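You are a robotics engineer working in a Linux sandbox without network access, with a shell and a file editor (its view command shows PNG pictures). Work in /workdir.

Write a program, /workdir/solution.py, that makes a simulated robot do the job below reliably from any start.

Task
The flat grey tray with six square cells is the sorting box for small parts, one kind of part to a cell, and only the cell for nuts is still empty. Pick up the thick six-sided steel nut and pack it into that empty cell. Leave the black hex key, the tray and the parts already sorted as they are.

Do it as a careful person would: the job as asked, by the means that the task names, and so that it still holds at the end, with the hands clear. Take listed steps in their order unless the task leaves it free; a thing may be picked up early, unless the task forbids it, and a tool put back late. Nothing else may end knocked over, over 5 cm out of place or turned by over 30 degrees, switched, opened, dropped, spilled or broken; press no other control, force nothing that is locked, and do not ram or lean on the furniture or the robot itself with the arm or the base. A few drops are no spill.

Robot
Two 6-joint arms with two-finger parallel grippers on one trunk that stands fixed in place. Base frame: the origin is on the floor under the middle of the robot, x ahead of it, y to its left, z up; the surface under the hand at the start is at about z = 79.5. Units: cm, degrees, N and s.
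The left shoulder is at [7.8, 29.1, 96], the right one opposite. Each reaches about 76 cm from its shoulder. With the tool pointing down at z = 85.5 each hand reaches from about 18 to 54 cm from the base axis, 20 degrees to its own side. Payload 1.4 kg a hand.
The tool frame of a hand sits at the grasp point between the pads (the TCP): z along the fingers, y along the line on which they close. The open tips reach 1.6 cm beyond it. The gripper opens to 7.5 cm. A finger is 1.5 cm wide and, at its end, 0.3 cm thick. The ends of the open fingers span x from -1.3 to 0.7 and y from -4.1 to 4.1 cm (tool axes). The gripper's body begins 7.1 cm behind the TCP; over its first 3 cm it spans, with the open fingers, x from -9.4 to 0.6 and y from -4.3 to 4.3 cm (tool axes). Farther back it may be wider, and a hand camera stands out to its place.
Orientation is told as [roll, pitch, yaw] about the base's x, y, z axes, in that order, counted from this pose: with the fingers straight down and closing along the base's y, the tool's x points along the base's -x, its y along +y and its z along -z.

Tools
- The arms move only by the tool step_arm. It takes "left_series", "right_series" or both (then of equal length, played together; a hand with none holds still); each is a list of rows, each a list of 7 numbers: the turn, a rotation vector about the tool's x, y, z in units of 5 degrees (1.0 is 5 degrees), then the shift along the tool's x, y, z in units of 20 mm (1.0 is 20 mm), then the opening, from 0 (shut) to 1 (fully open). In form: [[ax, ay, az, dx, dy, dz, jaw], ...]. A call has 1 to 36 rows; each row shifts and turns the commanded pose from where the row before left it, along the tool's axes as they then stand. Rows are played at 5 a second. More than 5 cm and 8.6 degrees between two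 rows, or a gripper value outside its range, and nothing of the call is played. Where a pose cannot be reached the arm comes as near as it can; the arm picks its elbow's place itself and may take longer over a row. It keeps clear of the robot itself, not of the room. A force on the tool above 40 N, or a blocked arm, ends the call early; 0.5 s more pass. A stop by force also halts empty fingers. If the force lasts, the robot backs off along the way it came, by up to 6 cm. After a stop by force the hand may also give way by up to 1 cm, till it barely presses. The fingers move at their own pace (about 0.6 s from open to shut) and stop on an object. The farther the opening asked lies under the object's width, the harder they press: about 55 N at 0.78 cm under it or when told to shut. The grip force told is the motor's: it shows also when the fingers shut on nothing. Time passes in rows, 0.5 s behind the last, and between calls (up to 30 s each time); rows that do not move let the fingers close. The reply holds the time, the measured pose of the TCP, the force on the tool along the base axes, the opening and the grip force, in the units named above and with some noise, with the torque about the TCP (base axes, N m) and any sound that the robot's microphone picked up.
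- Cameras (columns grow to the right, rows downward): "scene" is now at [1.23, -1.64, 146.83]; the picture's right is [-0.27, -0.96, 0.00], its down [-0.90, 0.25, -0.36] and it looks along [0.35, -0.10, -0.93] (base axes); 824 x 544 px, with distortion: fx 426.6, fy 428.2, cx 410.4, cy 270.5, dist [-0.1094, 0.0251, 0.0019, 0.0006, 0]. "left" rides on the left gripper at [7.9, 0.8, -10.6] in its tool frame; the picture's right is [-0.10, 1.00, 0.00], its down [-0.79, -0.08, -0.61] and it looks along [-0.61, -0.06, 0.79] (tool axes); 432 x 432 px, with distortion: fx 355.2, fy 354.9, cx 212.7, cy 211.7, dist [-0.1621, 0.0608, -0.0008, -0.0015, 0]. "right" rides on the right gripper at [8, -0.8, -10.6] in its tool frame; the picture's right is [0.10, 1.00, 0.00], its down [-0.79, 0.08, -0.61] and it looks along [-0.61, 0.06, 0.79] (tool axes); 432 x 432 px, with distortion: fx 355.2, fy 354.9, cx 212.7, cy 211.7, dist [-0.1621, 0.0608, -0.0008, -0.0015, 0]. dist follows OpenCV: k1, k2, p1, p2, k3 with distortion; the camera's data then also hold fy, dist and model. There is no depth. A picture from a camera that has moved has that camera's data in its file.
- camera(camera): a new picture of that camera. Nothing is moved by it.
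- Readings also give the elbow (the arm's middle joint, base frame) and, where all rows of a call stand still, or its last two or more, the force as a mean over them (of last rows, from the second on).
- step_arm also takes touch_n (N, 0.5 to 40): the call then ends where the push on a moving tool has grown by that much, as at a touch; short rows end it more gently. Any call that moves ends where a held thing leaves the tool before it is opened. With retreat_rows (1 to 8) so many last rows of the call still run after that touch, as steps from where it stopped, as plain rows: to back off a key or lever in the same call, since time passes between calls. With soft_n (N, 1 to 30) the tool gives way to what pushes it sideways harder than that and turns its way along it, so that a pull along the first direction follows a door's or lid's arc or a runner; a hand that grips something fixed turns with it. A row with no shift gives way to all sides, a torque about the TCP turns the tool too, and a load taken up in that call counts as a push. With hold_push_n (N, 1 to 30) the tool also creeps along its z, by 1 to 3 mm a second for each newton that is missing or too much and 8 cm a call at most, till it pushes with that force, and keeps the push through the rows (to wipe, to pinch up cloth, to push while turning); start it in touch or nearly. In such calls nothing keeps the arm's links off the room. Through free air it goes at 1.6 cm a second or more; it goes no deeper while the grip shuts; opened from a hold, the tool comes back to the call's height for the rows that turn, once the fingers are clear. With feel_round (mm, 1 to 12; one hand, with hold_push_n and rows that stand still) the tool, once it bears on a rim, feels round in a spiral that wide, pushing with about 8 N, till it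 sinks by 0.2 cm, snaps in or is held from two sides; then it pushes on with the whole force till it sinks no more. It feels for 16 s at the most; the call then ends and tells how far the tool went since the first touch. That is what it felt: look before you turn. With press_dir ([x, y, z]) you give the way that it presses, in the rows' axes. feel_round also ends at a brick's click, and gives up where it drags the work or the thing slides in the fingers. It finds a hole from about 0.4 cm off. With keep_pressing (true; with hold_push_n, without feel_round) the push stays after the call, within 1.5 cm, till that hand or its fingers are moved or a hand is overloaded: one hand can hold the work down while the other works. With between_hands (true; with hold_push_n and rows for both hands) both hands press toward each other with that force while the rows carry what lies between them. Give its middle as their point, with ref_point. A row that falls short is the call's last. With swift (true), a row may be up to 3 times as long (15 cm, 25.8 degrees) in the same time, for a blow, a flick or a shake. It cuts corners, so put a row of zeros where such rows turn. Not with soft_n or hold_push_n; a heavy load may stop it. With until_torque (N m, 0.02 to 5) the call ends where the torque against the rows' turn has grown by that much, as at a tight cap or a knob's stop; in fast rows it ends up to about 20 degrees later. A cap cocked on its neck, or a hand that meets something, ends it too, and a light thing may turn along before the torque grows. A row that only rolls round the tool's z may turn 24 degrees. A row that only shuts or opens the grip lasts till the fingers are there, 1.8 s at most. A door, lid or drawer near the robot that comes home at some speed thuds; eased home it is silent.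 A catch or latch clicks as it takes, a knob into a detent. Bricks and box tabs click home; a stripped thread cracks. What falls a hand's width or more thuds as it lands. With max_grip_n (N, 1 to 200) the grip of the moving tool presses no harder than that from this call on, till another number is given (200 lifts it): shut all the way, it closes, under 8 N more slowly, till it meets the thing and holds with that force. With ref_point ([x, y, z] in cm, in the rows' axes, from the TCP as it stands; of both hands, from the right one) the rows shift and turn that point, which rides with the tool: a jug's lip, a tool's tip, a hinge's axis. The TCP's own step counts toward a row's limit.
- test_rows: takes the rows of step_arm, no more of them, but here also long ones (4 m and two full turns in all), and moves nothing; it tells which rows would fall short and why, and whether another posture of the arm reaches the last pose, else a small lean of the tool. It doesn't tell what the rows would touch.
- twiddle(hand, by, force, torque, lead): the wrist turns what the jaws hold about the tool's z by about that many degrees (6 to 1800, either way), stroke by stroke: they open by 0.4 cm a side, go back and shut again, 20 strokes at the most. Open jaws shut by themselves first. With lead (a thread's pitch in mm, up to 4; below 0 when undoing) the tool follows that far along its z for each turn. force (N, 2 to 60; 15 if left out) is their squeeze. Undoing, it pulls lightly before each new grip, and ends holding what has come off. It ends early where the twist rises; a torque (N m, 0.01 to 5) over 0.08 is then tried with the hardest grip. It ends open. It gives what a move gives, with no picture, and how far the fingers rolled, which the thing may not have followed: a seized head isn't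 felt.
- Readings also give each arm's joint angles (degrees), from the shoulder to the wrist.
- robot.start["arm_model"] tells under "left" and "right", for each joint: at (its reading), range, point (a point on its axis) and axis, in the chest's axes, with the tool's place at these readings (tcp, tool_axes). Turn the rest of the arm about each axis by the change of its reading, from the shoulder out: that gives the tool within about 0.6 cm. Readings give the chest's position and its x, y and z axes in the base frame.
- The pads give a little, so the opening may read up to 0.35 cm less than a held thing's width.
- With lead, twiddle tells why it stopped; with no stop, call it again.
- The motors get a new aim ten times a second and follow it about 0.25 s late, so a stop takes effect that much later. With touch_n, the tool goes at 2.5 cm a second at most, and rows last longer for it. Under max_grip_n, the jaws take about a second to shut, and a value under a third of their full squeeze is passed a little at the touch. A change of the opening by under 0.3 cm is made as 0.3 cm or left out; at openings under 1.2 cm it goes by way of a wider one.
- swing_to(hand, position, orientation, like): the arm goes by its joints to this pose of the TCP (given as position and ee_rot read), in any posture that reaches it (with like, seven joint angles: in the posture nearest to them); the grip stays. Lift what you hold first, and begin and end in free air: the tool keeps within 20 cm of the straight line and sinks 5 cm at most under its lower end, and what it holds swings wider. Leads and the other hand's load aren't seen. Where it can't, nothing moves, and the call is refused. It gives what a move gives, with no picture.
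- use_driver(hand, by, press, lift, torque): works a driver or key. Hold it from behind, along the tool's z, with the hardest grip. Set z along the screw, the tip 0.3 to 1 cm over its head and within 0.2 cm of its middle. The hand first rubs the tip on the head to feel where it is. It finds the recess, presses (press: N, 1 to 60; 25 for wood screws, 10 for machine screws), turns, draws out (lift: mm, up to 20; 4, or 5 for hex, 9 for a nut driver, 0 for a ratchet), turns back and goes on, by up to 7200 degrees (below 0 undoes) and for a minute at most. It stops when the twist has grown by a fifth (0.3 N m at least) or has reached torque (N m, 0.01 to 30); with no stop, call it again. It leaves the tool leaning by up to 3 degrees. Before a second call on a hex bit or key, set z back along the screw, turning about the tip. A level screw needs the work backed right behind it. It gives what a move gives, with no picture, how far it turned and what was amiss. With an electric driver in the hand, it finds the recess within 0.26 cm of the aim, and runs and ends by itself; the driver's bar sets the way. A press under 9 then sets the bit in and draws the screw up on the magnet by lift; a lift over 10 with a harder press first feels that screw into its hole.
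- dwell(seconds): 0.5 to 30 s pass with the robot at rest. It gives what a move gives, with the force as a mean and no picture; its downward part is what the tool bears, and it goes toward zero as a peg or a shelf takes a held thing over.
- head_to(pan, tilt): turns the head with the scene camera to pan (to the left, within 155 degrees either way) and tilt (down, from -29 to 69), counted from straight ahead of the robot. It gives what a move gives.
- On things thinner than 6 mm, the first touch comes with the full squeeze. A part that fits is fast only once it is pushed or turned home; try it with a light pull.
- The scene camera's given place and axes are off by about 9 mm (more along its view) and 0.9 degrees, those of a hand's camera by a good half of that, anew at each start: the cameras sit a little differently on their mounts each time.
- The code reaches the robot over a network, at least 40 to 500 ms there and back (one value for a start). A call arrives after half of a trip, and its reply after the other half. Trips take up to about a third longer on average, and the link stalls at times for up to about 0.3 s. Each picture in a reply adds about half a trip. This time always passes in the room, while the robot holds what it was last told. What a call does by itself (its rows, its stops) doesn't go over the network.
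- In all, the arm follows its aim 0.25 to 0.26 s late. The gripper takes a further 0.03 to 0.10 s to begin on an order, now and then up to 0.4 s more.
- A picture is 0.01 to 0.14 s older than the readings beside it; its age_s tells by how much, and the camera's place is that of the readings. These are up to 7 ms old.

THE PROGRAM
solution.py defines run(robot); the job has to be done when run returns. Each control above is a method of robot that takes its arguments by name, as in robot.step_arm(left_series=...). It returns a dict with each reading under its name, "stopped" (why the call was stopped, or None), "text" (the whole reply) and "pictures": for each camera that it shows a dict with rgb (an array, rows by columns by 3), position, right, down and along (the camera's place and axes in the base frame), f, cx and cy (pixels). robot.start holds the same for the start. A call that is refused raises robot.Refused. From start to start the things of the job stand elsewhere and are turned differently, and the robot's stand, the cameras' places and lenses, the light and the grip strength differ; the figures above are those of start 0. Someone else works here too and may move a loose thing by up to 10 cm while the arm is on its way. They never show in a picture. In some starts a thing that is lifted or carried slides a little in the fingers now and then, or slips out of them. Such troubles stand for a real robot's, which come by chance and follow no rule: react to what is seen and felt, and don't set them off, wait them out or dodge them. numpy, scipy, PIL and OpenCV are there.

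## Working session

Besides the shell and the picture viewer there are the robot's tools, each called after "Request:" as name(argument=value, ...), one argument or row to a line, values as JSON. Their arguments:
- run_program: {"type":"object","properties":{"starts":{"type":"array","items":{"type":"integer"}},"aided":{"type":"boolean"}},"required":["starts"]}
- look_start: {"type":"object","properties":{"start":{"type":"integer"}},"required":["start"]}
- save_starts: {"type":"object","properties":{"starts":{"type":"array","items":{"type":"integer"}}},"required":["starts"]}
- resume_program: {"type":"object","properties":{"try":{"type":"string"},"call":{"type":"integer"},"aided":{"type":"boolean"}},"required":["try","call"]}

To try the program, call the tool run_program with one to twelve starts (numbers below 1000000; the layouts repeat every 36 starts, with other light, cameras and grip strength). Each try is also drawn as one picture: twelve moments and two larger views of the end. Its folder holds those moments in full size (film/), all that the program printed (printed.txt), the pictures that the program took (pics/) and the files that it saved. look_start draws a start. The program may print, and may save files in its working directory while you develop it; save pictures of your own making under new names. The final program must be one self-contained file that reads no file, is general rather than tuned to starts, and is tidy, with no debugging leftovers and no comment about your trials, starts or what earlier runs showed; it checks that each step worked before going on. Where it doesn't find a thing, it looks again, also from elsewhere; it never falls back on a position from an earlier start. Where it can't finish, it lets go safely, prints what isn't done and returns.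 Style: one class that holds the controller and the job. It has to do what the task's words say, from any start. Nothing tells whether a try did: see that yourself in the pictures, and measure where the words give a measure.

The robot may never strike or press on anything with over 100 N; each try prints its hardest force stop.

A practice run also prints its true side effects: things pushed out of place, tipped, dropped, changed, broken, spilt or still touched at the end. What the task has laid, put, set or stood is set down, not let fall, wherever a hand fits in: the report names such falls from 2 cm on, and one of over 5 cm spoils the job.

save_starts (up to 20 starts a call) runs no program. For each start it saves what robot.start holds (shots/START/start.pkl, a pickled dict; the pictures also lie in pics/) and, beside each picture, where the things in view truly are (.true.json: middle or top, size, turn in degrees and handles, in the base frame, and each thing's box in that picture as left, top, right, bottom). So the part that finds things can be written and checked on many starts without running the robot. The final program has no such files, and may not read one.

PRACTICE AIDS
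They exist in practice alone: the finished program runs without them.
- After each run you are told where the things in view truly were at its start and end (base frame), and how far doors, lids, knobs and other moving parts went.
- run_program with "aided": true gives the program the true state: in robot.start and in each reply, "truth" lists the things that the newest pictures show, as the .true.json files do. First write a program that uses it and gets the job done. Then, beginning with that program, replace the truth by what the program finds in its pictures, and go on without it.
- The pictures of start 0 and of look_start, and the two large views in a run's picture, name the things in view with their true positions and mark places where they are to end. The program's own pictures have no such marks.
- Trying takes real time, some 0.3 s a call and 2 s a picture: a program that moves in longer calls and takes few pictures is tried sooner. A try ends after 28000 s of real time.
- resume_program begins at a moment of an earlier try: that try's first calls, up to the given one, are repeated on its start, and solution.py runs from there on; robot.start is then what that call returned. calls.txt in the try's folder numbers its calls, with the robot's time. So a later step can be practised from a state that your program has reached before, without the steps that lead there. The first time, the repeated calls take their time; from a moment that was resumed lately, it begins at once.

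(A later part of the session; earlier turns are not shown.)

Request:
run_program(
  starts=[90,91,92,93,94,95,96,97,98,99,100,101],
)

```text
start 90: the program ran to its end; ended at 47 s after 36 calls; force stops 0; side effects: none; picture: runs/016_start90/film.png
truly, at the start (base frame, cm): nut middle [39.9, -4.5, 79.9], turned -149.0 degrees; middle front tray well top [60.3, -11.3, 79.8], turned -90.0 degrees; hex key middle [57.5, -30.8, 79.9], turned 177.0 degrees; bolt middle [60.2, -20.5, 80.8], turned -90.0 degrees; bolt middle [60.3, -1.9, 80.8], turned -90.0 degrees; six-well puck tray middle [65.0, -11.3, 80.1], turned -90.0 degrees; insulating tape middle [69.8, -11.3, 80.8], turned -90.0 degrees; bolt middle [69.8, -20.5, 80.8], turned -90.0 degrees
truly, at the end (base frame, cm): nut middle [60.4, -11.2, 80.3], turned -158.0 degrees; middle front tray well top [60.3, -11.3, 79.8], turned -90.0 degrees; hex key middle [57.5, -30.8, 79.9], turned 177.0 degrees
truly, parts that move: reset button slides from 0 (shut) to 4 (open) mm: -0 at the start, -0 to -0 on the way, -0 at the end; stop button slides from 0 (shut) to 4 (open) mm: -0 at the start, -0 to -0 on the way, -0 at the end; start button slides from 0 (shut) to 4 (open) mm: -0 at the start, -0 to -0 on the way, -0 at the end; jog button slides from 0 (shut) to 4 (open) mm: -0 at the start, -0 to -0 on the way, -0 at the end; read button slides from 0 (shut) to 4 (open) mm: -0 at the start, -0 to -0 on the way, -0 at the end; zero button slides from 0 (shut) to 4 (open) mm: -0 at the start, -0 to -0 on the way, -0 at the end
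Done: the nut lies in the tray's empty cell.

start 91: the program ran to its end; ended at 70 s after 57 calls; force stops 0; side effects: none; picture: runs/016_start91/film.png
truly, at the start (base frame, cm): nut middle [45.1, 18.2, 79.9], turned 108.0 degrees; middle front tray well top [61.2, 5.0, 79.8], turned -90.0 degrees; hex key middle [45.4, 2.3, 79.9], turned -9.0 degrees; bolt middle [61.2, 14.4, 80.8], turned -90.0 degrees; bolt middle [61.1, -4.2, 80.8], turned -90.0 degrees; six-well puck tray middle [65.9, 5.0, 80.1], turned -90.0 degrees; bolt middle [70.7, 14.2, 80.8], turned -90.0 degrees
truly, at the end (base frame, cm): nut middle [61.3, 4.9, 80.3], turned 91.0 degrees; middle front tray well top [61.2, 5.0, 79.8], turned -90.0 degrees; hex key middle [45.4, 2.3, 79.9], turned -9.0 degrees
truly, parts that move: start button slides from 0 (shut) to 4 (open) mm: -0 at the start, -0 to -0 on the way, -0 at the end; stop button slides from 0 (shut) to 4 (open) mm: -0 at the start, -0 to -0 on the way, -0 at the end; reset button slides from 0 (shut) to 4 (open) mm: -0 at the start, -0 to -0 on the way, -0 at the end; jog button slides from 0 (shut) to 4 (open) mm: -0 at the start, -0 to -0 on the way, -0 at the end; read button slides from 0 (shut) to 4 (open) mm: -0 at the start, -0 to -0 on the way, -0 at the end; zero button slides from 0 (shut) to 4 (open) mm: -0 at the start, -0 to -0 on the way, -0 at the end
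Setback: no nut lies where it was expected.
Done: the nut lies in the tray's empty cell.

start 92: the program ran to its end; ended at 50 s after 39 calls; force stops 0; side effects: none; picture: runs/016_start92/film.png
truly, at the start (base frame, cm): nut middle [43.2, 11.5, 79.9], turned -73.0 degrees; middle front tray well top [56.2, -5.0, 79.8], turned -90.0 degrees; hex key middle [45.7, -22.6, 79.9], turned -76.0 degrees; bolt middle [56.1, -14.2, 80.8], turned -90.0 degrees; bolt middle [56.2, 4.4, 80.8], turned -90.0 degrees; six-well puck tray middle [60.9, -5.0, 80.1], turned -90.0 degrees; bolt middle [65.7, -14.2, 80.8], turned -90.0 degrees; insulating tape middle [65.7, -5.0, 80.8], turned -90.0 degrees; bolt middle [65.7, 4.2, 80.8], turned -90.0 degrees
truly, at the end (base frame, cm): nut middle [56.0, -4.9, 80.3], turned -96.0 degrees; middle front tray well top [56.2, -5.0, 79.8], turned -90.0 degrees; hex key middle [45.7, -22.6, 79.9], turned -76.0 degrees
truly, parts that move: reset button slides from 0 (shut) to 4 (open) mm: -0 at the start, -0 to -0 on the way, -0 at the end; stop button slides from 0 (shut) to 4 (open) mm: -0 at the start, -0 to -0 on the way, -0 at the end; jog button slides from 0 (shut) to 4 (open) mm: -0 at the start, -0 to -0 on the way, -0 at the end; start button slides from 0 (shut) to 4 (open) mm: -0 at the start, -0 to -0 on the way, -0 at the end; read button slides from 0 (shut) to 4 (open) mm: -0 at the start, -0 to -0 on the way, -0 at the end
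Done: the nut lies in the tray's empty cell.

start 93: the program ran to its end; ended at 47 s after 38 calls; force stops 0; side effects: none; picture: runs/016_start93/film.png
truly, at the start (base frame, cm): nut middle [41.8, 4.3, 79.9], turned -166.0 degrees; middle front tray well top [50.4, 0.0, 79.8], turned -90.0 degrees; hex key middle [39.5, -22.2, 79.9], turned -15.0 degrees; bolt middle [50.4, 9.4, 80.8], turned -90.0 degrees; bolt middle [50.3, -9.2, 80.8], turned -90.0 degrees; six-well puck tray middle [55.1, 0.0, 80.1], turned -90.0 degrees; bolt middle [59.9, 9.2, 80.8], turned -90.0 degrees; insulating tape middle [59.9, 0.0, 80.8], turned -90.0 degrees; bolt middle [59.9, -9.2, 80.8], turned -90.0 degrees; puck carrier middle [64.5, 29.0, 80.1], turned -90.0 degrees
truly, at the end (base frame, cm): nut middle [49.9, 0.2, 80.3], turned -153.0 degrees; middle front tray well top [50.4, -0.1, 79.8], turned -90.0 degrees; hex key middle [39.5, -22.2, 79.9], turned -15.0 degrees; bolt middle [50.4, 9.3, 80.8], turned -90.0 degrees; bolt middle [50.3, -9.3, 80.8], turned -90.0 degrees
truly, parts that move: start button slides from 0 (shut) to 4 (open) mm: -0 at the start, -0 to -0 on the way, -0 at the end; stop button slides from 0 (shut) to 4 (open) mm: -0 at the start, -0 to -0 on the way, -0 at the end; reset button slides from 0 (shut) to 4 (open) mm: -0 at the start, -0 to -0 on the way, -0 at the end; jog button slides from 0 (shut) to 4 (open) mm: -0 at the start, -0 to -0 on the way, -0 at the end; read button slides from 0 (shut) to 4 (open) mm: -0 at the start, -0 to -0 on the way, -0 at the end
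Done: the nut lies in the tray's empty cell.

start 94: the program ran to its end; ended at 54 s after 38 calls; force stops 0; side effects: none; picture: runs/016_start94/film.png
truly, at the start (base frame, cm): nut middle [42.6, 9.3, 79.9], turned -166.0 degrees; middle front tray well top [57.6, 5.0, 79.8], turned -90.0 degrees; hex key middle [46.3, -12.9, 79.9], turned -97.0 degrees; bolt middle [57.5, -4.2, 80.8], turned -90.0 degrees; bolt middle [57.6, 14.4, 80.8], turned -90.0 degrees; six-well puck tray middle [62.3, 5.0, 80.1], turned -90.0 degrees; bolt middle [67.1, -4.2, 80.8], turned -90.0 degrees
truly, at the end (base frame, cm): nut middle [57.9, 5.0, 80.3], turned 151.0 degrees; middle front tray well top [57.6, 4.9, 79.8], turned -90.0 degrees; hex key middle [46.3, -12.9, 79.9], turned -97.0 degrees
truly, parts that move: reset button slides from 0 (shut) to 4 (open) mm: -0 at the start, -0 to -0 on the way, -0 at the end; stop button slides from 0 (shut) to 4 (open) mm: -0 at the start, -0 to -0 on the way, -0 at the end; jog button slides from 0 (shut) to 4 (open) mm: -0 at the start, -0 to -0 on the way, -0 at the end; start button slides from 0 (shut) to 4 (open) mm: -0 at the start, -0 to -0 on the way, -0 at the end; read button slides from 0 (shut) to 4 (open) mm: -0 at the start, -0 to -0 on the way, -0 at the end
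Done: the nut lies in the tray's empty cell.

start 95: the program ran to its end; ended at 54 s after 38 calls; force stops 0; side effects: none; picture: runs/016_start95/film.png
truly, at the start (base frame, cm): nut middle [42.8, -0.9, 79.9], turned -9.0 degrees; middle front tray well top [55.7, 0.0, 79.8], turned -90.0 degrees; hex key middle [41.8, -11.9, 79.9], turned -125.0 degrees; bolt middle [55.7, 9.4, 80.8], turned -90.0 degrees; bolt middle [55.6, -9.2, 80.8], turned -90.0 degrees; six-well puck tray middle [60.4, 0.0, 80.1], turned -90.0 degrees; bolt middle [65.2, 9.2, 80.8], turned -90.0 degrees; insulating tape middle [65.2, 0.0, 80.8], turned -90.0 degrees; bolt middle [65.2, -9.2, 80.8], turned -90.0 degrees
truly, at the end (base frame, cm): nut middle [55.0, 0.3, 80.3], turned -32.0 degrees; middle front tray well top [55.7, 0.0, 79.8], turned -90.0 degrees; hex key middle [41.8, -11.9, 79.9], turned -125.0 degrees
truly, parts that move: stop button slides from 0 (shut) to 4 (open) mm: -0 at the start, -0 to -0 on the way, -0 at the end; reset button slides from 0 (shut) to 4 (open) mm: -0 at the start, -0 to -0 on the way, -0 at the end; start button slides from 0 (shut) to 4 (open) mm: -0 at the start, -0 to -0 on the way, -0 at the end; jog button slides from 0 (shut) to 4 (open) mm: -0 at the start, -0 to -0 on the way, -0 at the end; read button slides from 0 (shut) to 4 (open) mm: -0 at the start, -0 to -0 on the way, -0 at the end; zero button slides from 0 (shut) to 4 (open) mm: -0 at the start, -0 to -0 on the way, -0 at the end
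Done: the nut lies in the tray's empty cell.

start 96: the program ran to its end; ended at 69 s after 42 calls; force stops 0; side effects: none; picture: runs/016_start96/film.png
truly, at the start (base frame, cm): nut middle [35.9, 6.9, 79.9], turned -75.0 degrees; middle front tray well top [49.5, 0.0, 79.8], turned -90.0 degrees; hex key middle [35.0, -19.6, 79.9], turned -80.0 degrees; bolt middle [49.5, 9.4, 80.8], turned -90.0 degrees; bolt middle [49.4, -9.2, 80.8], turned -90.0 degrees; six-well puck tray middle [54.2, 0.0, 80.1], turned -90.0 degrees; bolt middle [59.0, 9.2, 80.8], turned -90.0 degrees; insulating tape middle [59.0, 0.0, 80.8], turned -90.0 degrees; bolt middle [59.0, -9.2, 80.8], turned -90.0 degrees; puck carrier middle [64.5, 29.0, 80.1], turned -90.0 degrees
truly, at the end (base frame, cm): nut middle [49.3, 0.5, 80.3], turned -95.0 degrees; middle front tray well top [49.5, 0.0, 79.8], turned -90.0 degrees; hex key middle [35.0, -19.6, 79.9], turned -80.0 degrees; bolt middle [49.5, 9.4, 80.8], turned -90.0 degrees; bolt middle [49.4, -9.2, 80.8], turned -90.0 degrees
truly, parts that move: stop button slides from 0 (shut) to 4 (open) mm: -0 at the start, -0 to -0 on the way, -0 at the end; reset button slides from 0 (shut) to 4 (open) mm: -0 at the start, -0 to -0 on the way, -0 at the end; start button slides from 0 (shut) to 4 (open) mm: -0 at the start, -0 to -0 on the way, -0 at the end; jog button slides from 0 (shut) to 4 (open) mm: -0 at the start, -0 to -0 on the way, -0 at the end; read button slides from 0 (shut) to 4 (open) mm: -0 at the start, -0 to -0 on the way, -0 at the end
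Setback: no nut lies where it was expected.
Done: the nut lies in the tray's empty cell.

start 97: the program ran to its end; ended at 65 s after 47 calls; force stops 0; side effects: none; picture: runs/016_start97/film.png
truly, at the start (base frame, cm): nut middle [55.8, 19.4, 79.9], turned 179.0 degrees; middle front tray well top [65.3, 4.8, 79.8], turned -90.0 degrees; hex key middle [55.6, -14.1, 79.9], turned -97.0 degrees; bolt middle [65.3, 14.2, 80.8], turned -90.0 degrees; bolt middle [65.2, -4.4, 80.8], turned -90.0 degrees
truly, at the end (base frame, cm): nut middle [65.4, 5.3, 80.3], turned 159.0 degrees; middle front tray well top [65.3, 4.8, 79.8], turned -90.0 degrees; hex key middle [55.6, -14.1, 79.9], turned -97.0 degrees
truly, parts that move: start button slides from 0 (shut) to 4 (open) mm: -0 at the start, -0 to -0 on the way, -0 at the end; stop button slides from 0 (shut) to 4 (open) mm: -0 at the start, -0 to -0 on the way, -0 at the end; reset button slides from 0 (shut) to 4 (open) mm: -0 at the start, -0 to -0 on the way, -0 at the end; jog button slides from 0 (shut) to 4 (open) mm: -0 at the start, -0 to -0 on the way, -0 at the end; direction switch turns from -30 (shut) to 30 (open) degrees: -30 at the start, -30 to -30 on the way, -30 at the end; read button slides from 0 (shut) to 4 (open) mm: -0 at the start, -0 to -0 on the way, -0 at the end
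Done: the nut lies in the tray's empty cell.

start 98: the program ran to its end; ended at 68 s after 46 calls; force stops 0; side effects: none; picture: runs/016_start98/film.png
truly, at the start (base frame, cm): nut middle [46.6, 15.4, 79.9], turned -39.0 degrees; middle front tray well top [60.4, 0.0, 79.8], turned -90.0 degrees; hex key middle [49.0, -8.3, 79.9], turned 119.0 degrees; bolt middle [60.4, 9.4, 80.8], turned -90.0 degrees; bolt middle [60.3, -9.2, 80.8], turned -90.0 degrees; six-well puck tray middle [65.1, 0.0, 80.1], turned -90.0 degrees
truly, at the end (base frame, cm): nut middle [59.7, 0.7, 80.3], turned -32.0 degrees; middle front tray well top [60.4, 0.0, 79.8], turned -90.0 degrees; hex key middle [49.0, -8.3, 79.9], turned 119.0 degrees
truly, parts that move: start button slides from 0 (shut) to 4 (open) mm: -0 at the start, -0 to -0 on the way, -0 at the end; stop button slides from 0 (shut) to 4 (open) mm: -0 at the start, -0 to -0 on the way, -0 at the end; reset button slides from 0 (shut) to 4 (open) mm: -0 at the start, -0 to -0 on the way, -0 at the end; jog button slides from 0 (shut) to 4 (open) mm: -0 at the start, -0 to -0 on the way, -0 at the end; read button slides from 0 (shut) to 4 (open) mm: -0 at the start, -0 to -0 on the way, -0 at the end
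Setback: no nut lies where it was expected.
Done: the nut lies in the tray's empty cell.

start 99: the program ran to its end; ended at 52 s after 39 calls; force stops 0; side effects: none; picture: runs/016_start99/film.png
truly, at the start (base frame, cm): nut middle [38.3, 8.9, 79.9], turned 153.0 degrees; middle front tray well top [46.2, 0.0, 79.8], turned -90.0 degrees; hex key middle [34.2, -10.6, 79.9], turned 103.0 degrees; bolt middle [46.2, 9.4, 80.8], turned -90.0 degrees; bolt middle [46.1, -9.2, 80.8], turned -90.0 degrees; bolt middle [55.7, 9.2, 80.8], turned -90.0 degrees; six-well puck tray middle [50.9, 0.0, 80.1], turned -90.0 degrees; bolt middle [55.7, -9.2, 80.8], turned -90.0 degrees; insulating tape middle [55.7, 0.0, 80.8], turned -90.0 degrees; puck carrier middle [64.5, 29.0, 80.1], turned -90.0 degrees
truly, at the end (base frame, cm): nut middle [45.9, 0.0, 80.3], turned 144.0 degrees; middle front tray well top [46.2, 0.0, 79.8], turned -90.0 degrees; hex key middle [34.2, -10.6, 79.9], turned 103.0 degrees; bolt middle [46.2, 9.4, 80.8], turned -90.0 degrees; bolt middle [46.1, -9.2, 80.8], turned -90.0 degrees
truly, parts that move: start button slides from 0 (shut) to 4 (open) mm: -0 at the start, -0 to -0 on the way, -0 at the end; stop button slides from 0 (shut) to 4 (open) mm: -0 at the start, -0 to -0 on the way, -0 at the end; reset button slides from 0 (shut) to 4 (open) mm: -0 at the start, -0 to -0 on the way, -0 at the end; jog button slides from 0 (shut) to 4 (open) mm: -0 at the start, -0 to -0 on the way, -0 at the end; read button slides from 0 (shut) to 4 (open) mm: -0 at the start, -0 to -0 on the way, -0 at the end
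Done: the nut lies in the tray's empty cell.

start 100: the program ran to its end; ended at 50 s after 38 calls; force stops 0; side effects: none; picture: runs/016_start100/film.png
truly, at the start (base frame, cm): nut middle [40.5, 13.2, 79.9], turned 94.0 degrees; middle front tray well top [55.1, 0.0, 79.8], turned -90.0 degrees; hex key middle [43.2, 4.0, 79.9], turned 108.0 degrees; bolt middle [55.0, -9.2, 80.8], turned -90.0 degrees; bolt middle [55.1, 9.4, 80.8], turned -90.0 degrees; six-well puck tray middle [59.8, 0.0, 80.1], turned -90.0 degrees; bolt middle [64.6, -9.2, 80.8], turned -90.0 degrees; insulating tape middle [64.6, 0.0, 80.8], turned -90.0 degrees; bolt middle [64.6, 9.2, 80.8], turned -90.0 degrees
truly, at the end (base frame, cm): nut middle [55.2, 0.5, 80.3], turned 93.0 degrees; middle front tray well top [55.2, 0.1, 79.8], turned -90.0 degrees; hex key middle [43.2, 4.0, 79.9], turned 108.0 degrees
truly, parts that move: start button slides from 0 (shut) to 4 (open) mm: -0 at the start, -0 to -0 on the way, -0 at the end; stop button slides from 0 (shut) to 4 (open) mm: -0 at the start, -0 to -0 on the way, -0 at the end; reset button slides from 0 (shut) to 4 (open) mm: -0 at the start, -0 to -0 on the way, -0 at the end; jog button slides from 0 (shut) to 4 (open) mm: -0 at the start, -0 to -0 on the way, -0 at the end; read button slides from 0 (shut) to 4 (open) mm: -0 at the start, -0 to -0 on the way, -0 at the end
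Done: the nut lies in the tray's empty cell.

start 101: the program ran to its end; ended at 61 s after 42 calls; force stops 0; side effects: none; picture: runs/016_start101/film.png
truly, at the start (base frame, cm): nut middle [39.2, 12.7, 79.9], turned 89.0 degrees; middle front tray well top [47.4, -5.0, 79.8], turned -90.0 degrees; hex key middle [35.0, -10.0, 79.9], turned -144.0 degrees; bolt middle [47.4, 4.4, 80.8], turned -90.0 degrees; bolt middle [47.3, -14.2, 80.8], turned -90.0 degrees; six-well puck tray middle [52.1, -5.0, 80.1], turned -90.0 degrees; bolt middle [56.9, 4.2, 80.8], turned -90.0 degrees; insulating tape middle [56.9, -5.0, 80.8], turned -90.0 degrees; bolt middle [56.9, -14.2, 80.8], turned -90.0 degrees; puck carrier middle [64.5, 24.0, 80.1], turned -90.0 degrees
truly, at the end (base frame, cm): nut middle [47.2, -4.9, 80.3], turned 75.0 degrees; middle front tray well top [47.4, -5.0, 79.8], turned -90.0 degrees; hex key middle [35.0, -10.0, 79.9], turned -144.0 degrees; bolt middle [47.3, -14.2, 80.8], turned -90.0 degrees; bolt middle [47.4, 4.4, 80.8], turned -90.0 degrees
truly, parts that move: start button slides from 0 (shut) to 4 (open) mm: -0 at the start, -0 to -0 on the way, -0 at the end; stop button slides from 0 (shut) to 4 (open) mm: -0 at the start, -0 to -0 on the way, -0 at the end; reset button slides from 0 (shut) to 4 (open) mm: -0 at the start, -0 to -0 on the way, -0 at the end; jog button slides from 0 (shut) to 4 (open) mm: -0 at the start, -0 to -0 on the way, -0 at the end; read button slides from 0 (shut) to 4 (open) mm: -0 at the start, -0 to -0 on the way, -0 at the end
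Done: the nut lies in the tray's empty cell.
```

View /workdir/runs/016_start91/film.png

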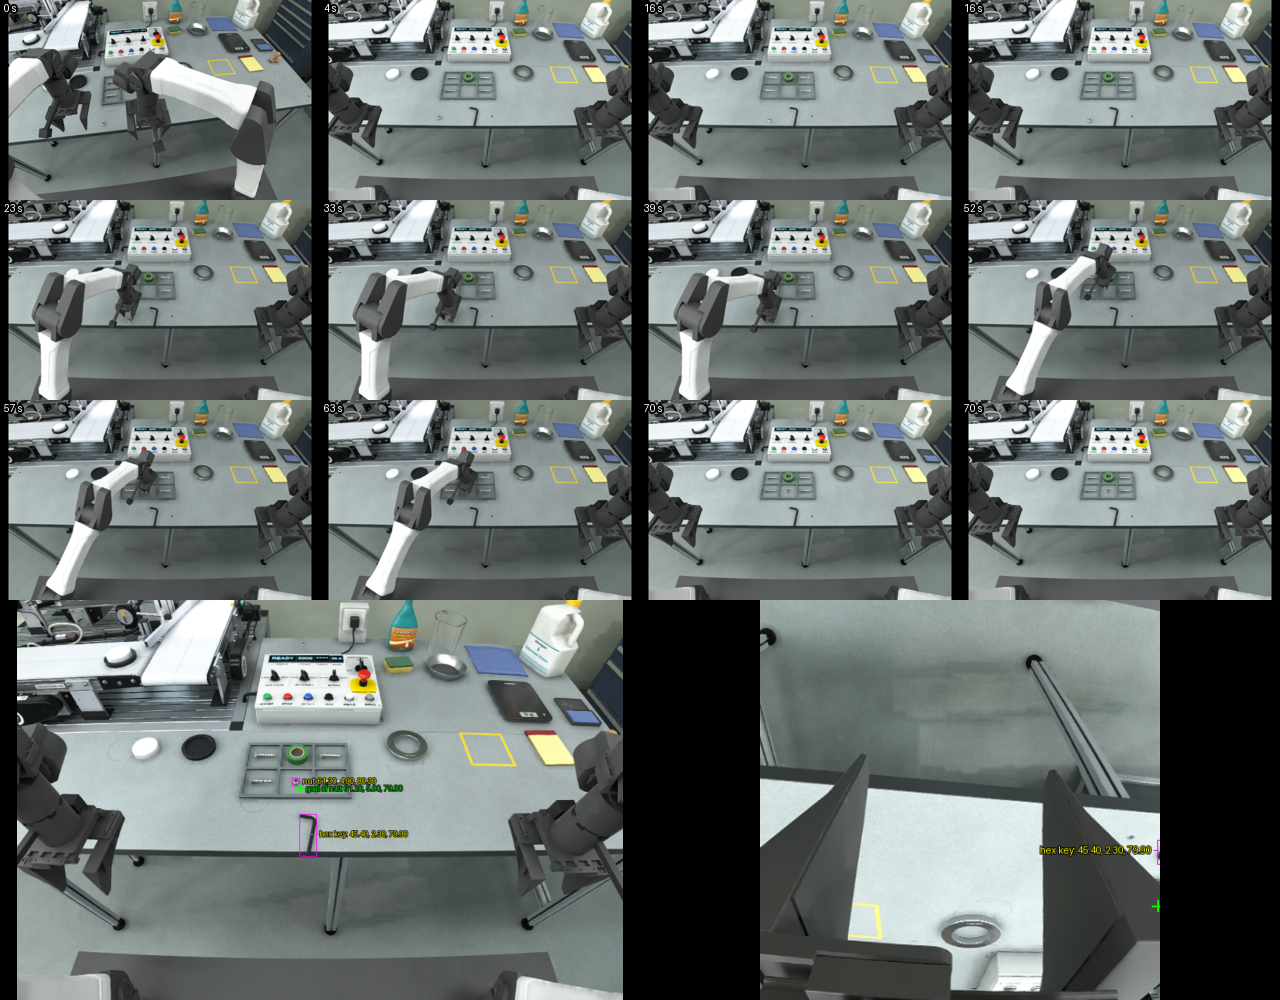

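View /workdir/runs/016_start97/film.png

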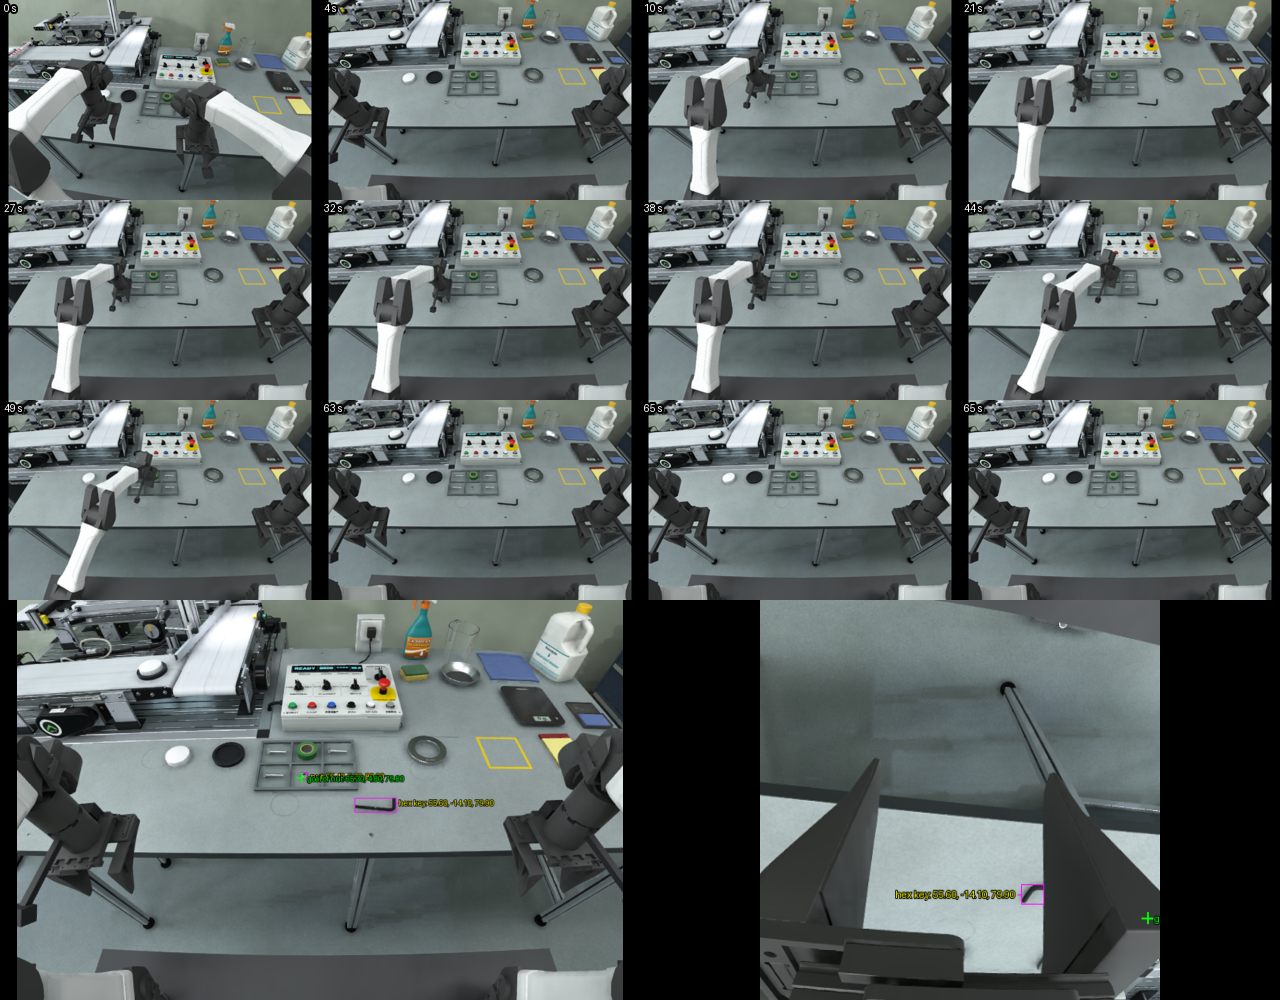

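Request:
run_program(
  starts=[102,103,104,105,106,107,108,109,110,111,112,113],
)

```text
start 102: the program ran to its end; ended at 146 s after 104 calls; force stops 0; side effects: none; picture: runs/017_start102/film.png
truly, at the start (base frame, cm): nut middle [38.3, 0.0, 79.9], turned -46.0 degrees; middle front tray well top [60.3, 4.3, 79.8], turned -90.0 degrees; hex key middle [45.3, -12.4, 79.9], turned 121.0 degrees; bolt middle [60.2, -4.9, 80.8], turned -90.0 degrees; bolt middle [60.3, 13.7, 80.8], turned -90.0 degrees; six-well puck tray middle [65.0, 4.3, 80.1], turned -90.0 degrees; bolt middle [69.8, -4.9, 80.8], turned -90.0 degrees
truly, at the end (base frame, cm): nut middle [59.3, 3.8, 80.3], turned 32.0 degrees; middle front tray well top [60.3, 4.4, 79.8], turned -90.0 degrees; hex key middle [45.3, -12.4, 79.9], turned 121.0 degrees
truly, parts that move: jog button slides from 0 (shut) to 4 (open) mm: -0 at the start, -0 to -0 on the way, -0 at the end; reset button slides from 0 (shut) to 4 (open) mm: -0 at the start, -0 to -0 on the way, -0 at the end; read button slides from 0 (shut) to 4 (open) mm: -0 at the start, -0 to -0 on the way, -0 at the end; stop button slides from 0 (shut) to 4 (open) mm: -0 at the start, -0 to -0 on the way, -0 at the end; zero button slides from 0 (shut) to 4 (open) mm: -0 at the start, -0 to -0 on the way, -0 at the end; start button slides from 0 (shut) to 4 (open) mm: -0 at the start, -0 to -0 on the way, -0 at the end
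Setback: no nut lies where it was expected.
Done: the nut lies in the tray's empty cell.

start 103: the program ran to its end; ended at 62 s after 36 calls; force stops 0; side effects: none; picture: runs/017_start103/film.png
truly, at the start (base frame, cm): nut middle [42.9, 0.5, 79.9], turned 20.0 degrees; middle front tray well top [65.3, 6.2, 79.8], turned -90.0 degrees; hex key middle [47.5, -5.4, 79.9], turned -11.0 degrees; bolt middle [65.3, 15.6, 80.8], turned -90.0 degrees; bolt middle [65.2, -3.0, 80.8], turned -90.0 degrees
truly, at the end (base frame, cm): nut middle [65.5, 6.7, 80.3], turned 37.0 degrees; middle front tray well top [65.3, 6.2, 79.8], turned -90.0 degrees; hex key middle [47.5, -5.4, 79.9], turned -11.0 degrees
truly, parts that move: stop button slides from 0 (shut) to 4 (open) mm: -0 at the start, -0 to -0 on the way, -0 at the end; start button slides from 0 (shut) to 4 (open) mm: -0 at the start, -0 to -0 on the way, -0 at the end; reset button slides from 0 (shut) to 4 (open) mm: -0 at the start, -0 to -0 on the way, -0 at the end; jog button slides from 0 (shut) to 4 (open) mm: -0 at the start, -0 to -0 on the way, -0 at the end; read button slides from 0 (shut) to 4 (open) mm: -0 at the start, -0 to -0 on the way, -0 at the end; direction switch turns from -30 (shut) to 30 (open) degrees: -30 at the start, -30 to -30 on the way, -30 at the end
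Done: the nut lies in the tray's empty cell.

start 104: the program ran to its end; ended at 55 s after 37 calls; force stops 0; side effects: none; picture: runs/017_start104/film.png
truly, at the start (base frame, cm): nut middle [39.4, -13.3, 79.9], turned -28.0 degrees; middle front tray well top [51.2, -5.0, 79.8], turned -90.0 degrees; hex key middle [40.4, -22.0, 79.9], turned 103.0 degrees; bolt middle [51.1, -14.2, 80.8], turned -90.0 degrees; bolt middle [51.2, 4.4, 80.8], turned -90.0 degrees; bolt middle [60.7, -14.2, 80.8], turned -90.0 degrees; six-well puck tray middle [55.9, -5.0, 80.1], turned -90.0 degrees; bolt middle [60.7, 4.2, 80.8], turned -90.0 degrees; insulating tape middle [60.7, -5.0, 80.8], turned -90.0 degrees
truly, at the end (base frame, cm): nut middle [51.4, -4.9, 80.3], turned -31.0 degrees; middle front tray well top [51.2, -5.0, 79.8], turned -90.0 degrees; hex key middle [40.4, -22.0, 79.9], turned 103.0 degrees; bolt middle [51.1, -14.2, 80.8], turned -90.0 degrees
truly, parts that move: jog button slides from 0 (shut) to 4 (open) mm: -0 at the start, -0 to -0 on the way, -0 at the end; reset button slides from 0 (shut) to 4 (open) mm: -0 at the start, -0 to -0 on the way, -0 at the end; stop button slides from 0 (shut) to 4 (open) mm: -0 at the start, -0 to -0 on the way, -0 at the end; start button slides from 0 (shut) to 4 (open) mm: -0 at the start, -0 to -0 on the way, -0 at the end; read button slides from 0 (shut) to 4 (open) mm: -0 at the start, -0 to -0 on the way, -0 at the end
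Done: the nut lies in the tray's empty cell.

start 105: the program ran to its end; ended at 68 s after 43 calls; force stops 0; side effects: none; picture: runs/017_start105/film.png
truly, at the start (base frame, cm): nut middle [40.9, 15.5, 79.9], turned -116.0 degrees; middle front tray well top [53.2, 0.0, 79.8], turned -90.0 degrees; hex key middle [42.6, -11.0, 79.9], turned 79.0 degrees; bolt middle [53.1, -9.2, 80.8], turned -90.0 degrees; bolt middle [53.2, 9.4, 80.8], turned -90.0 degrees; six-well puck tray middle [57.9, 0.0, 80.1], turned -90.0 degrees; bolt middle [62.7, -9.2, 80.8], turned -90.0 degrees; insulating tape middle [62.7, 0.0, 80.8], turned -90.0 degrees; bolt middle [62.7, 9.2, 80.8], turned -90.0 degrees
truly, at the end (base frame, cm): nut middle [53.2, 0.2, 80.3], turned -151.0 degrees; middle front tray well top [53.2, 0.0, 79.8], turned -90.0 degrees; hex key middle [42.6, -11.0, 79.9], turned 79.0 degrees
truly, parts that move: start button slides from 0 (shut) to 4 (open) mm: -0 at the start, -0 to -0 on the way, -0 at the end; stop button slides from 0 (shut) to 4 (open) mm: -0 at the start, -0 to -0 on the way, -0 at the end; reset button slides from 0 (shut) to 4 (open) mm: -0 at the start, -0 to -0 on the way, -0 at the end; jog button slides from 0 (shut) to 4 (open) mm: -0 at the start, -0 to -0 on the way, -0 at the end; read button slides from 0 (shut) to 4 (open) mm: -0 at the start, -0 to -0 on the way, -0 at the end
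Setback: no nut lies where it was expected.
Done: the nut lies in the tray's empty cell.

start 106: the program ran to its end; ended at 52 s after 39 calls; force stops 0; side effects: none; picture: runs/017_start106/film.png
truly, at the start (base frame, cm): nut middle [46.6, 14.0, 79.9], turned 160.0 degrees; middle front tray well top [60.3, -5.2, 79.8], turned -90.0 degrees; hex key middle [41.4, -26.8, 79.9], turned -91.0 degrees; bolt middle [60.3, 4.2, 80.8], turned -90.0 degrees; bolt middle [60.2, -14.4, 80.8], turned -90.0 degrees
truly, at the end (base frame, cm): nut middle [59.4, -4.6, 80.3], turned 149.0 degrees; middle front tray well top [60.3, -5.2, 79.8], turned -90.0 degrees; hex key middle [41.4, -26.8, 79.9], turned -91.0 degrees
truly, parts that move: start button slides from 0 (shut) to 4 (open) mm: -0 at the start, -0 to -0 on the way, -0 at the end; stop button slides from 0 (shut) to 4 (open) mm: -0 at the start, -0 to -0 on the way, -0 at the end; reset button slides from 0 (shut) to 4 (open) mm: -0 at the start, -0 to -0 on the way, -0 at the end; jog button slides from 0 (shut) to 4 (open) mm: -0 at the start, -0 to -0 on the way, -0 at the end; read button slides from 0 (shut) to 4 (open) mm: -0 at the start, -0 to -0 on the way, -0 at the end; zero button slides from 0 (shut) to 4 (open) mm: -0 at the start, -0 to -0 on the way, -0 at the end
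Done: the nut lies in the tray's empty cell.

start 107: the program ran to its end; ended at 55 s after 38 calls; force stops 0; side effects: none; picture: runs/017_start107/film.png
truly, at the start (base frame, cm): nut middle [46.4, 14.1, 79.9], turned 44.0 degrees; middle front tray well top [60.3, 0.3, 79.8], turned -90.0 degrees; hex key middle [46.6, -10.4, 79.9], turned 130.0 degrees; bolt middle [60.3, 9.7, 80.8], turned -90.0 degrees; bolt middle [60.2, -8.9, 80.8], turned -90.0 degrees; six-well puck tray middle [65.0, 0.3, 80.1], turned -90.0 degrees; puck carrier middle [69.5, 34.0, 80.1], turned -90.0 degrees; bolt middle [69.8, 9.5, 80.8], turned -90.0 degrees
truly, at the end (base frame, cm): nut middle [59.7, 0.9, 80.3], turned 31.0 degrees; middle front tray well top [60.3, 0.3, 79.8], turned -90.0 degrees; hex key middle [46.6, -10.4, 79.9], turned 130.0 degrees
truly, parts that move: start button slides from 0 (shut) to 4 (open) mm: -0 at the start, -0 to -0 on the way, -0 at the end; stop button slides from 0 (shut) to 4 (open) mm: -0 at the start, -0 to -0 on the way, -0 at the end; reset button slides from 0 (shut) to 4 (open) mm: -0 at the start, -0 to -0 on the way, -0 at the end; jog button slides from 0 (shut) to 4 (open) mm: -0 at the start, -0 to -0 on the way, -0 at the end; read button slides from 0 (shut) to 4 (open) mm: -0 at the start, -0 to -0 on the way, -0 at the end; zero button slides from 0 (shut) to 4 (open) mm: -0 at the start, -0 to -0 on the way, -0 at the end
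Done: the nut lies in the tray's empty cell.

start 108: the program ran to its end; ended at 60 s after 46 calls; force stops 0; side effects: none; picture: runs/017_start108/film.png
truly, at the start (base frame, cm): nut middle [33.6, 2.7, 79.9], turned 46.0 degrees; middle front tray well top [49.5, 5.0, 79.8], turned -90.0 degrees; hex key middle [36.3, -14.7, 79.9], turned -161.0 degrees; bolt middle [49.5, 14.4, 80.8], turned -90.0 degrees; bolt middle [49.4, -4.2, 80.8], turned -90.0 degrees; six-well puck tray middle [54.2, 5.0, 80.1], turned -90.0 degrees; bolt middle [59.0, 14.2, 80.8], turned -90.0 degrees; insulating tape middle [59.0, 5.0, 80.8], turned -90.0 degrees; bolt middle [59.0, -4.2, 80.8], turned -90.0 degrees; puck carrier middle [64.5, 34.0, 80.1], turned -90.0 degrees
truly, at the end (base frame, cm): nut middle [49.3, 5.1, 80.3], turned 91.0 degrees; middle front tray well top [49.5, 5.0, 79.8], turned -90.0 degrees; hex key middle [36.3, -14.7, 79.9], turned -161.0 degrees; bolt middle [49.5, 14.4, 80.8], turned -90.0 degrees
truly, parts that move: jog button slides from 0 (shut) to 4 (open) mm: -0 at the start, -0 to -0 on the way, -0 at the end; reset button slides from 0 (shut) to 4 (open) mm: -0 at the start, -0 to -0 on the way, -0 at the end; read button slides from 0 (shut) to 4 (open) mm: -0 at the start, -0 to -0 on the way, -0 at the end; stop button slides from 0 (shut) to 4 (open) mm: -0 at the start, -0 to -0 on the way, -0 at the end; zero button slides from 0 (shut) to 4 (open) mm: -0 at the start, -0 to -0 on the way, -0 at the end; start button slides from 0 (shut) to 4 (open) mm: -0 at the start, -0 to -0 on the way, -0 at the end
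Setback: no nut lies where it was expected.
Done: the nut lies in the tray's empty cell.

start 109: the program ran to its end; ended at 48 s after 37 calls; force stops 0; side effects: none; picture: runs/017_start109/film.png
truly, at the start (base frame, cm): nut middle [40.4, 14.6, 79.9], turned 2.0 degrees; middle front tray well top [52.8, 0.0, 79.8], turned -90.0 degrees; hex key middle [41.3, -5.8, 79.9], turned 68.0 degrees; bolt middle [52.8, 9.4, 80.8], turned -90.0 degrees; bolt middle [52.7, -9.2, 80.8], turned -90.0 degrees; six-well puck tray middle [57.5, 0.0, 80.1], turned -90.0 degrees; bolt middle [62.3, 9.2, 80.8], turned -90.0 degrees; bolt middle [62.3, -9.2, 80.8], turned -90.0 degrees; insulating tape middle [62.3, 0.0, 80.8], turned -90.0 degrees
truly, at the end (base frame, cm): nut middle [52.9, 0.0, 80.3], turned -31.0 degrees; middle front tray well top [52.8, -0.2, 79.8], turned -90.0 degrees; hex key middle [41.3, -5.8, 79.9], turned 68.0 degrees
truly, parts that move: start button slides from 0 (shut) to 4 (open) mm: -0 at the start, -0 to -0 on the way, -0 at the end; reset button slides from 0 (shut) to 4 (open) mm: -0 at the start, -0 to -0 on the way, -0 at the end; stop button slides from 0 (shut) to 4 (open) mm: -0 at the start, -0 to -0 on the way, -0 at the end; jog button slides from 0 (shut) to 4 (open) mm: -0 at the start, -0 to -0 on the way, -0 at the end; read button slides from 0 (shut) to 4 (open) mm: -0 at the start, -0 to -0 on the way, -0 at the end
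Done: the nut lies in the tray's empty cell.

start 110: the program ran to its end; ended at 47 s after 38 calls; force stops 0; side effects: none; picture: runs/017_start110/film.png
truly, at the start (base frame, cm): nut middle [42.7, 3.2, 79.9], turned -79.0 degrees; middle front tray well top [50.7, 5.0, 79.8], turned -90.0 degrees; hex key middle [38.4, -5.0, 79.9], turned -90.0 degrees; bolt middle [50.7, 14.4, 80.8], turned -90.0 degrees; bolt middle [50.6, -4.2, 80.8], turned -90.0 degrees; bolt middle [60.2, 14.2, 80.8], turned -90.0 degrees; six-well puck tray middle [55.4, 5.0, 80.1], turned -90.0 degrees; insulating tape middle [60.2, 5.0, 80.8], turned -90.0 degrees; bolt middle [60.2, -4.2, 80.8], turned -90.0 degrees; puck carrier middle [69.5, 34.0, 80.1], turned -90.0 degrees
truly, at the end (base frame, cm): nut middle [50.3, 5.4, 80.3], turned -90.0 degrees; middle front tray well top [50.7, 4.9, 79.8], turned -90.0 degrees; hex key middle [38.4, -5.0, 79.9], turned -90.0 degrees; bolt middle [50.6, 14.3, 80.8], turned -90.0 degrees
truly, parts that move: stop button slides from 0 (shut) to 4 (open) mm: -0 at the start, -0 to -0 on the way, -0 at the end; reset button slides from 0 (shut) to 4 (open) mm: -0 at the start, -0 to -0 on the way, -0 at the end; jog button slides from 0 (shut) to 4 (open) mm: -0 at the start, -0 to -0 on the way, -0 at the end; start button slides from 0 (shut) to 4 (open) mm: -0 at the start, -0 to -0 on the way, -0 at the end; read button slides from 0 (shut) to 4 (open) mm: -0 at the start, -0 to -0 on the way, -0 at the end
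Done: the nut lies in the tray's empty cell.

start 111: the program ran to its end; ended at 56 s after 37 calls; force stops 0; side effects: none; picture: runs/017_start111/film.png
truly, at the start (base frame, cm): nut middle [44.2, 4.9, 79.9], turned 144.0 degrees; middle front tray well top [58.9, 0.0, 79.8], turned -90.0 degrees; hex key middle [44.8, -8.3, 79.9], turned -70.0 degrees; bolt middle [58.9, 9.4, 80.8], turned -90.0 degrees; bolt middle [58.8, -9.2, 80.8], turned -90.0 degrees; six-well puck tray middle [63.6, 0.0, 80.1], turned -90.0 degrees; bolt middle [68.4, 9.2, 80.8], turned -90.0 degrees
truly, at the end (base frame, cm): nut middle [58.0, -0.7, 80.3], turned 150.0 degrees; middle front tray well top [58.9, 0.0, 79.8], turned -90.0 degrees; hex key middle [44.8, -8.3, 79.9], turned -70.0 degrees
truly, parts that move: stop button slides from 0 (shut) to 4 (open) mm: -0 at the start, -0 to -0 on the way, -0 at the end; reset button slides from 0 (shut) to 4 (open) mm: -0 at the start, -0 to -0 on the way, -0 at the end; start button slides from 0 (shut) to 4 (open) mm: -0 at the start, -0 to -0 on the way, -0 at the end; jog button slides from 0 (shut) to 4 (open) mm: -0 at the start, -0 to -0 on the way, -0 at the end; read button slides from 0 (shut) to 4 (open) mm: -0 at the start, -0 to -0 on the way, -0 at the end
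Done: the nut lies in the tray's empty cell.

start 112: the program ran to its end; ended at 65 s after 45 calls; force stops 0; side effects: none; picture: runs/017_start112/film.png
truly, at the start (base frame, cm): nut middle [39.1, 1.4, 79.9], turned 38.0 degrees; middle front tray well top [60.3, -4.2, 79.8], turned -90.0 degrees; hex key middle [39.5, -21.8, 79.9], turned -115.0 degrees; bolt middle [60.3, 5.2, 80.8], turned -90.0 degrees; bolt middle [60.2, -13.4, 80.8], turned -90.0 degrees; six-well puck tray middle [65.0, -4.2, 80.1], turned -90.0 degrees; bolt middle [69.8, 5.0, 80.8], turned -90.0 degrees
truly, at the end (base frame, cm): nut middle [60.3, -4.3, 80.3], turned 24.0 degrees; middle front tray well top [60.3, -4.2, 79.8], turned -90.0 degrees; hex key middle [39.5, -21.8, 79.9], turned -115.0 degrees
truly, parts that move: stop button slides from 0 (shut) to 4 (open) mm: -0 at the start, -0 to -0 on the way, -0 at the end; jog button slides from 0 (shut) to 4 (open) mm: -0 at the start, -0 to -0 on the way, -0 at the end; reset button slides from 0 (shut) to 4 (open) mm: -0 at the start, -0 to -0 on the way, -0 at the end; read button slides from 0 (shut) to 4 (open) mm: -0 at the start, -0 to -0 on the way, -0 at the end; start button slides from 0 (shut) to 4 (open) mm: -0 at the start, -0 to -0 on the way, -0 at the end; zero button slides from 0 (shut) to 4 (open) mm: -0 at the start, -0 to -0 on the way, -0 at the end
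Setback: no nut lies where it was expected.
Done: the nut lies in the tray's empty cell.

start 113: the program ran to its end; ended at 58 s after 37 calls; force stops 0; side effects: none; picture: runs/017_start113/film.png
truly, at the start (base frame, cm): nut middle [39.9, 10.6, 79.9], turned 49.0 degrees; middle front tray well top [51.8, -5.0, 79.8], turned -90.0 degrees; hex key middle [40.5, -17.0, 79.9], turned -110.0 degrees; bolt middle [51.7, -14.2, 80.8], turned -90.0 degrees; bolt middle [51.8, 4.4, 80.8], turned -90.0 degrees; six-well puck tray middle [56.5, -5.0, 80.1], turned -90.0 degrees; bolt middle [61.3, -14.2, 80.8], turned -90.0 degrees; bolt middle [61.3, 4.2, 80.8], turned -90.0 degrees; insulating tape middle [61.3, -5.0, 80.8], turned -90.0 degrees; puck carrier middle [69.5, 24.0, 80.1], turned -90.0 degrees
truly, at the end (base frame, cm): nut middle [52.0, -5.0, 80.3], turned 23.0 degrees; middle front tray well top [51.8, -5.0, 79.8], turned -90.0 degrees; hex key middle [40.5, -17.0, 79.9], turned -110.0 degrees; bolt middle [51.7, -14.2, 80.8], turned -90.0 degrees
truly, parts that move: start button slides from 0 (shut) to 4 (open) mm: -0 at the start, -0 to -0 on the way, -0 at the end; stop button slides from 0 (shut) to 4 (open) mm: -0 at the start, -0 to -0 on the way, -0 at the end; reset button slides from 0 (shut) to 4 (open) mm: -0 at the start, -0 to -0 on the way, -0 at the end; jog button slides from 0 (shut) to 4 (open) mm: -0 at the start, -0 to -0 on the way, -0 at the end; read button slides from 0 (shut) to 4 (open) mm: -0 at the start, -0 to -0 on the way, -0 at the end
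Done: the nut lies in the tray's empty cell.
```

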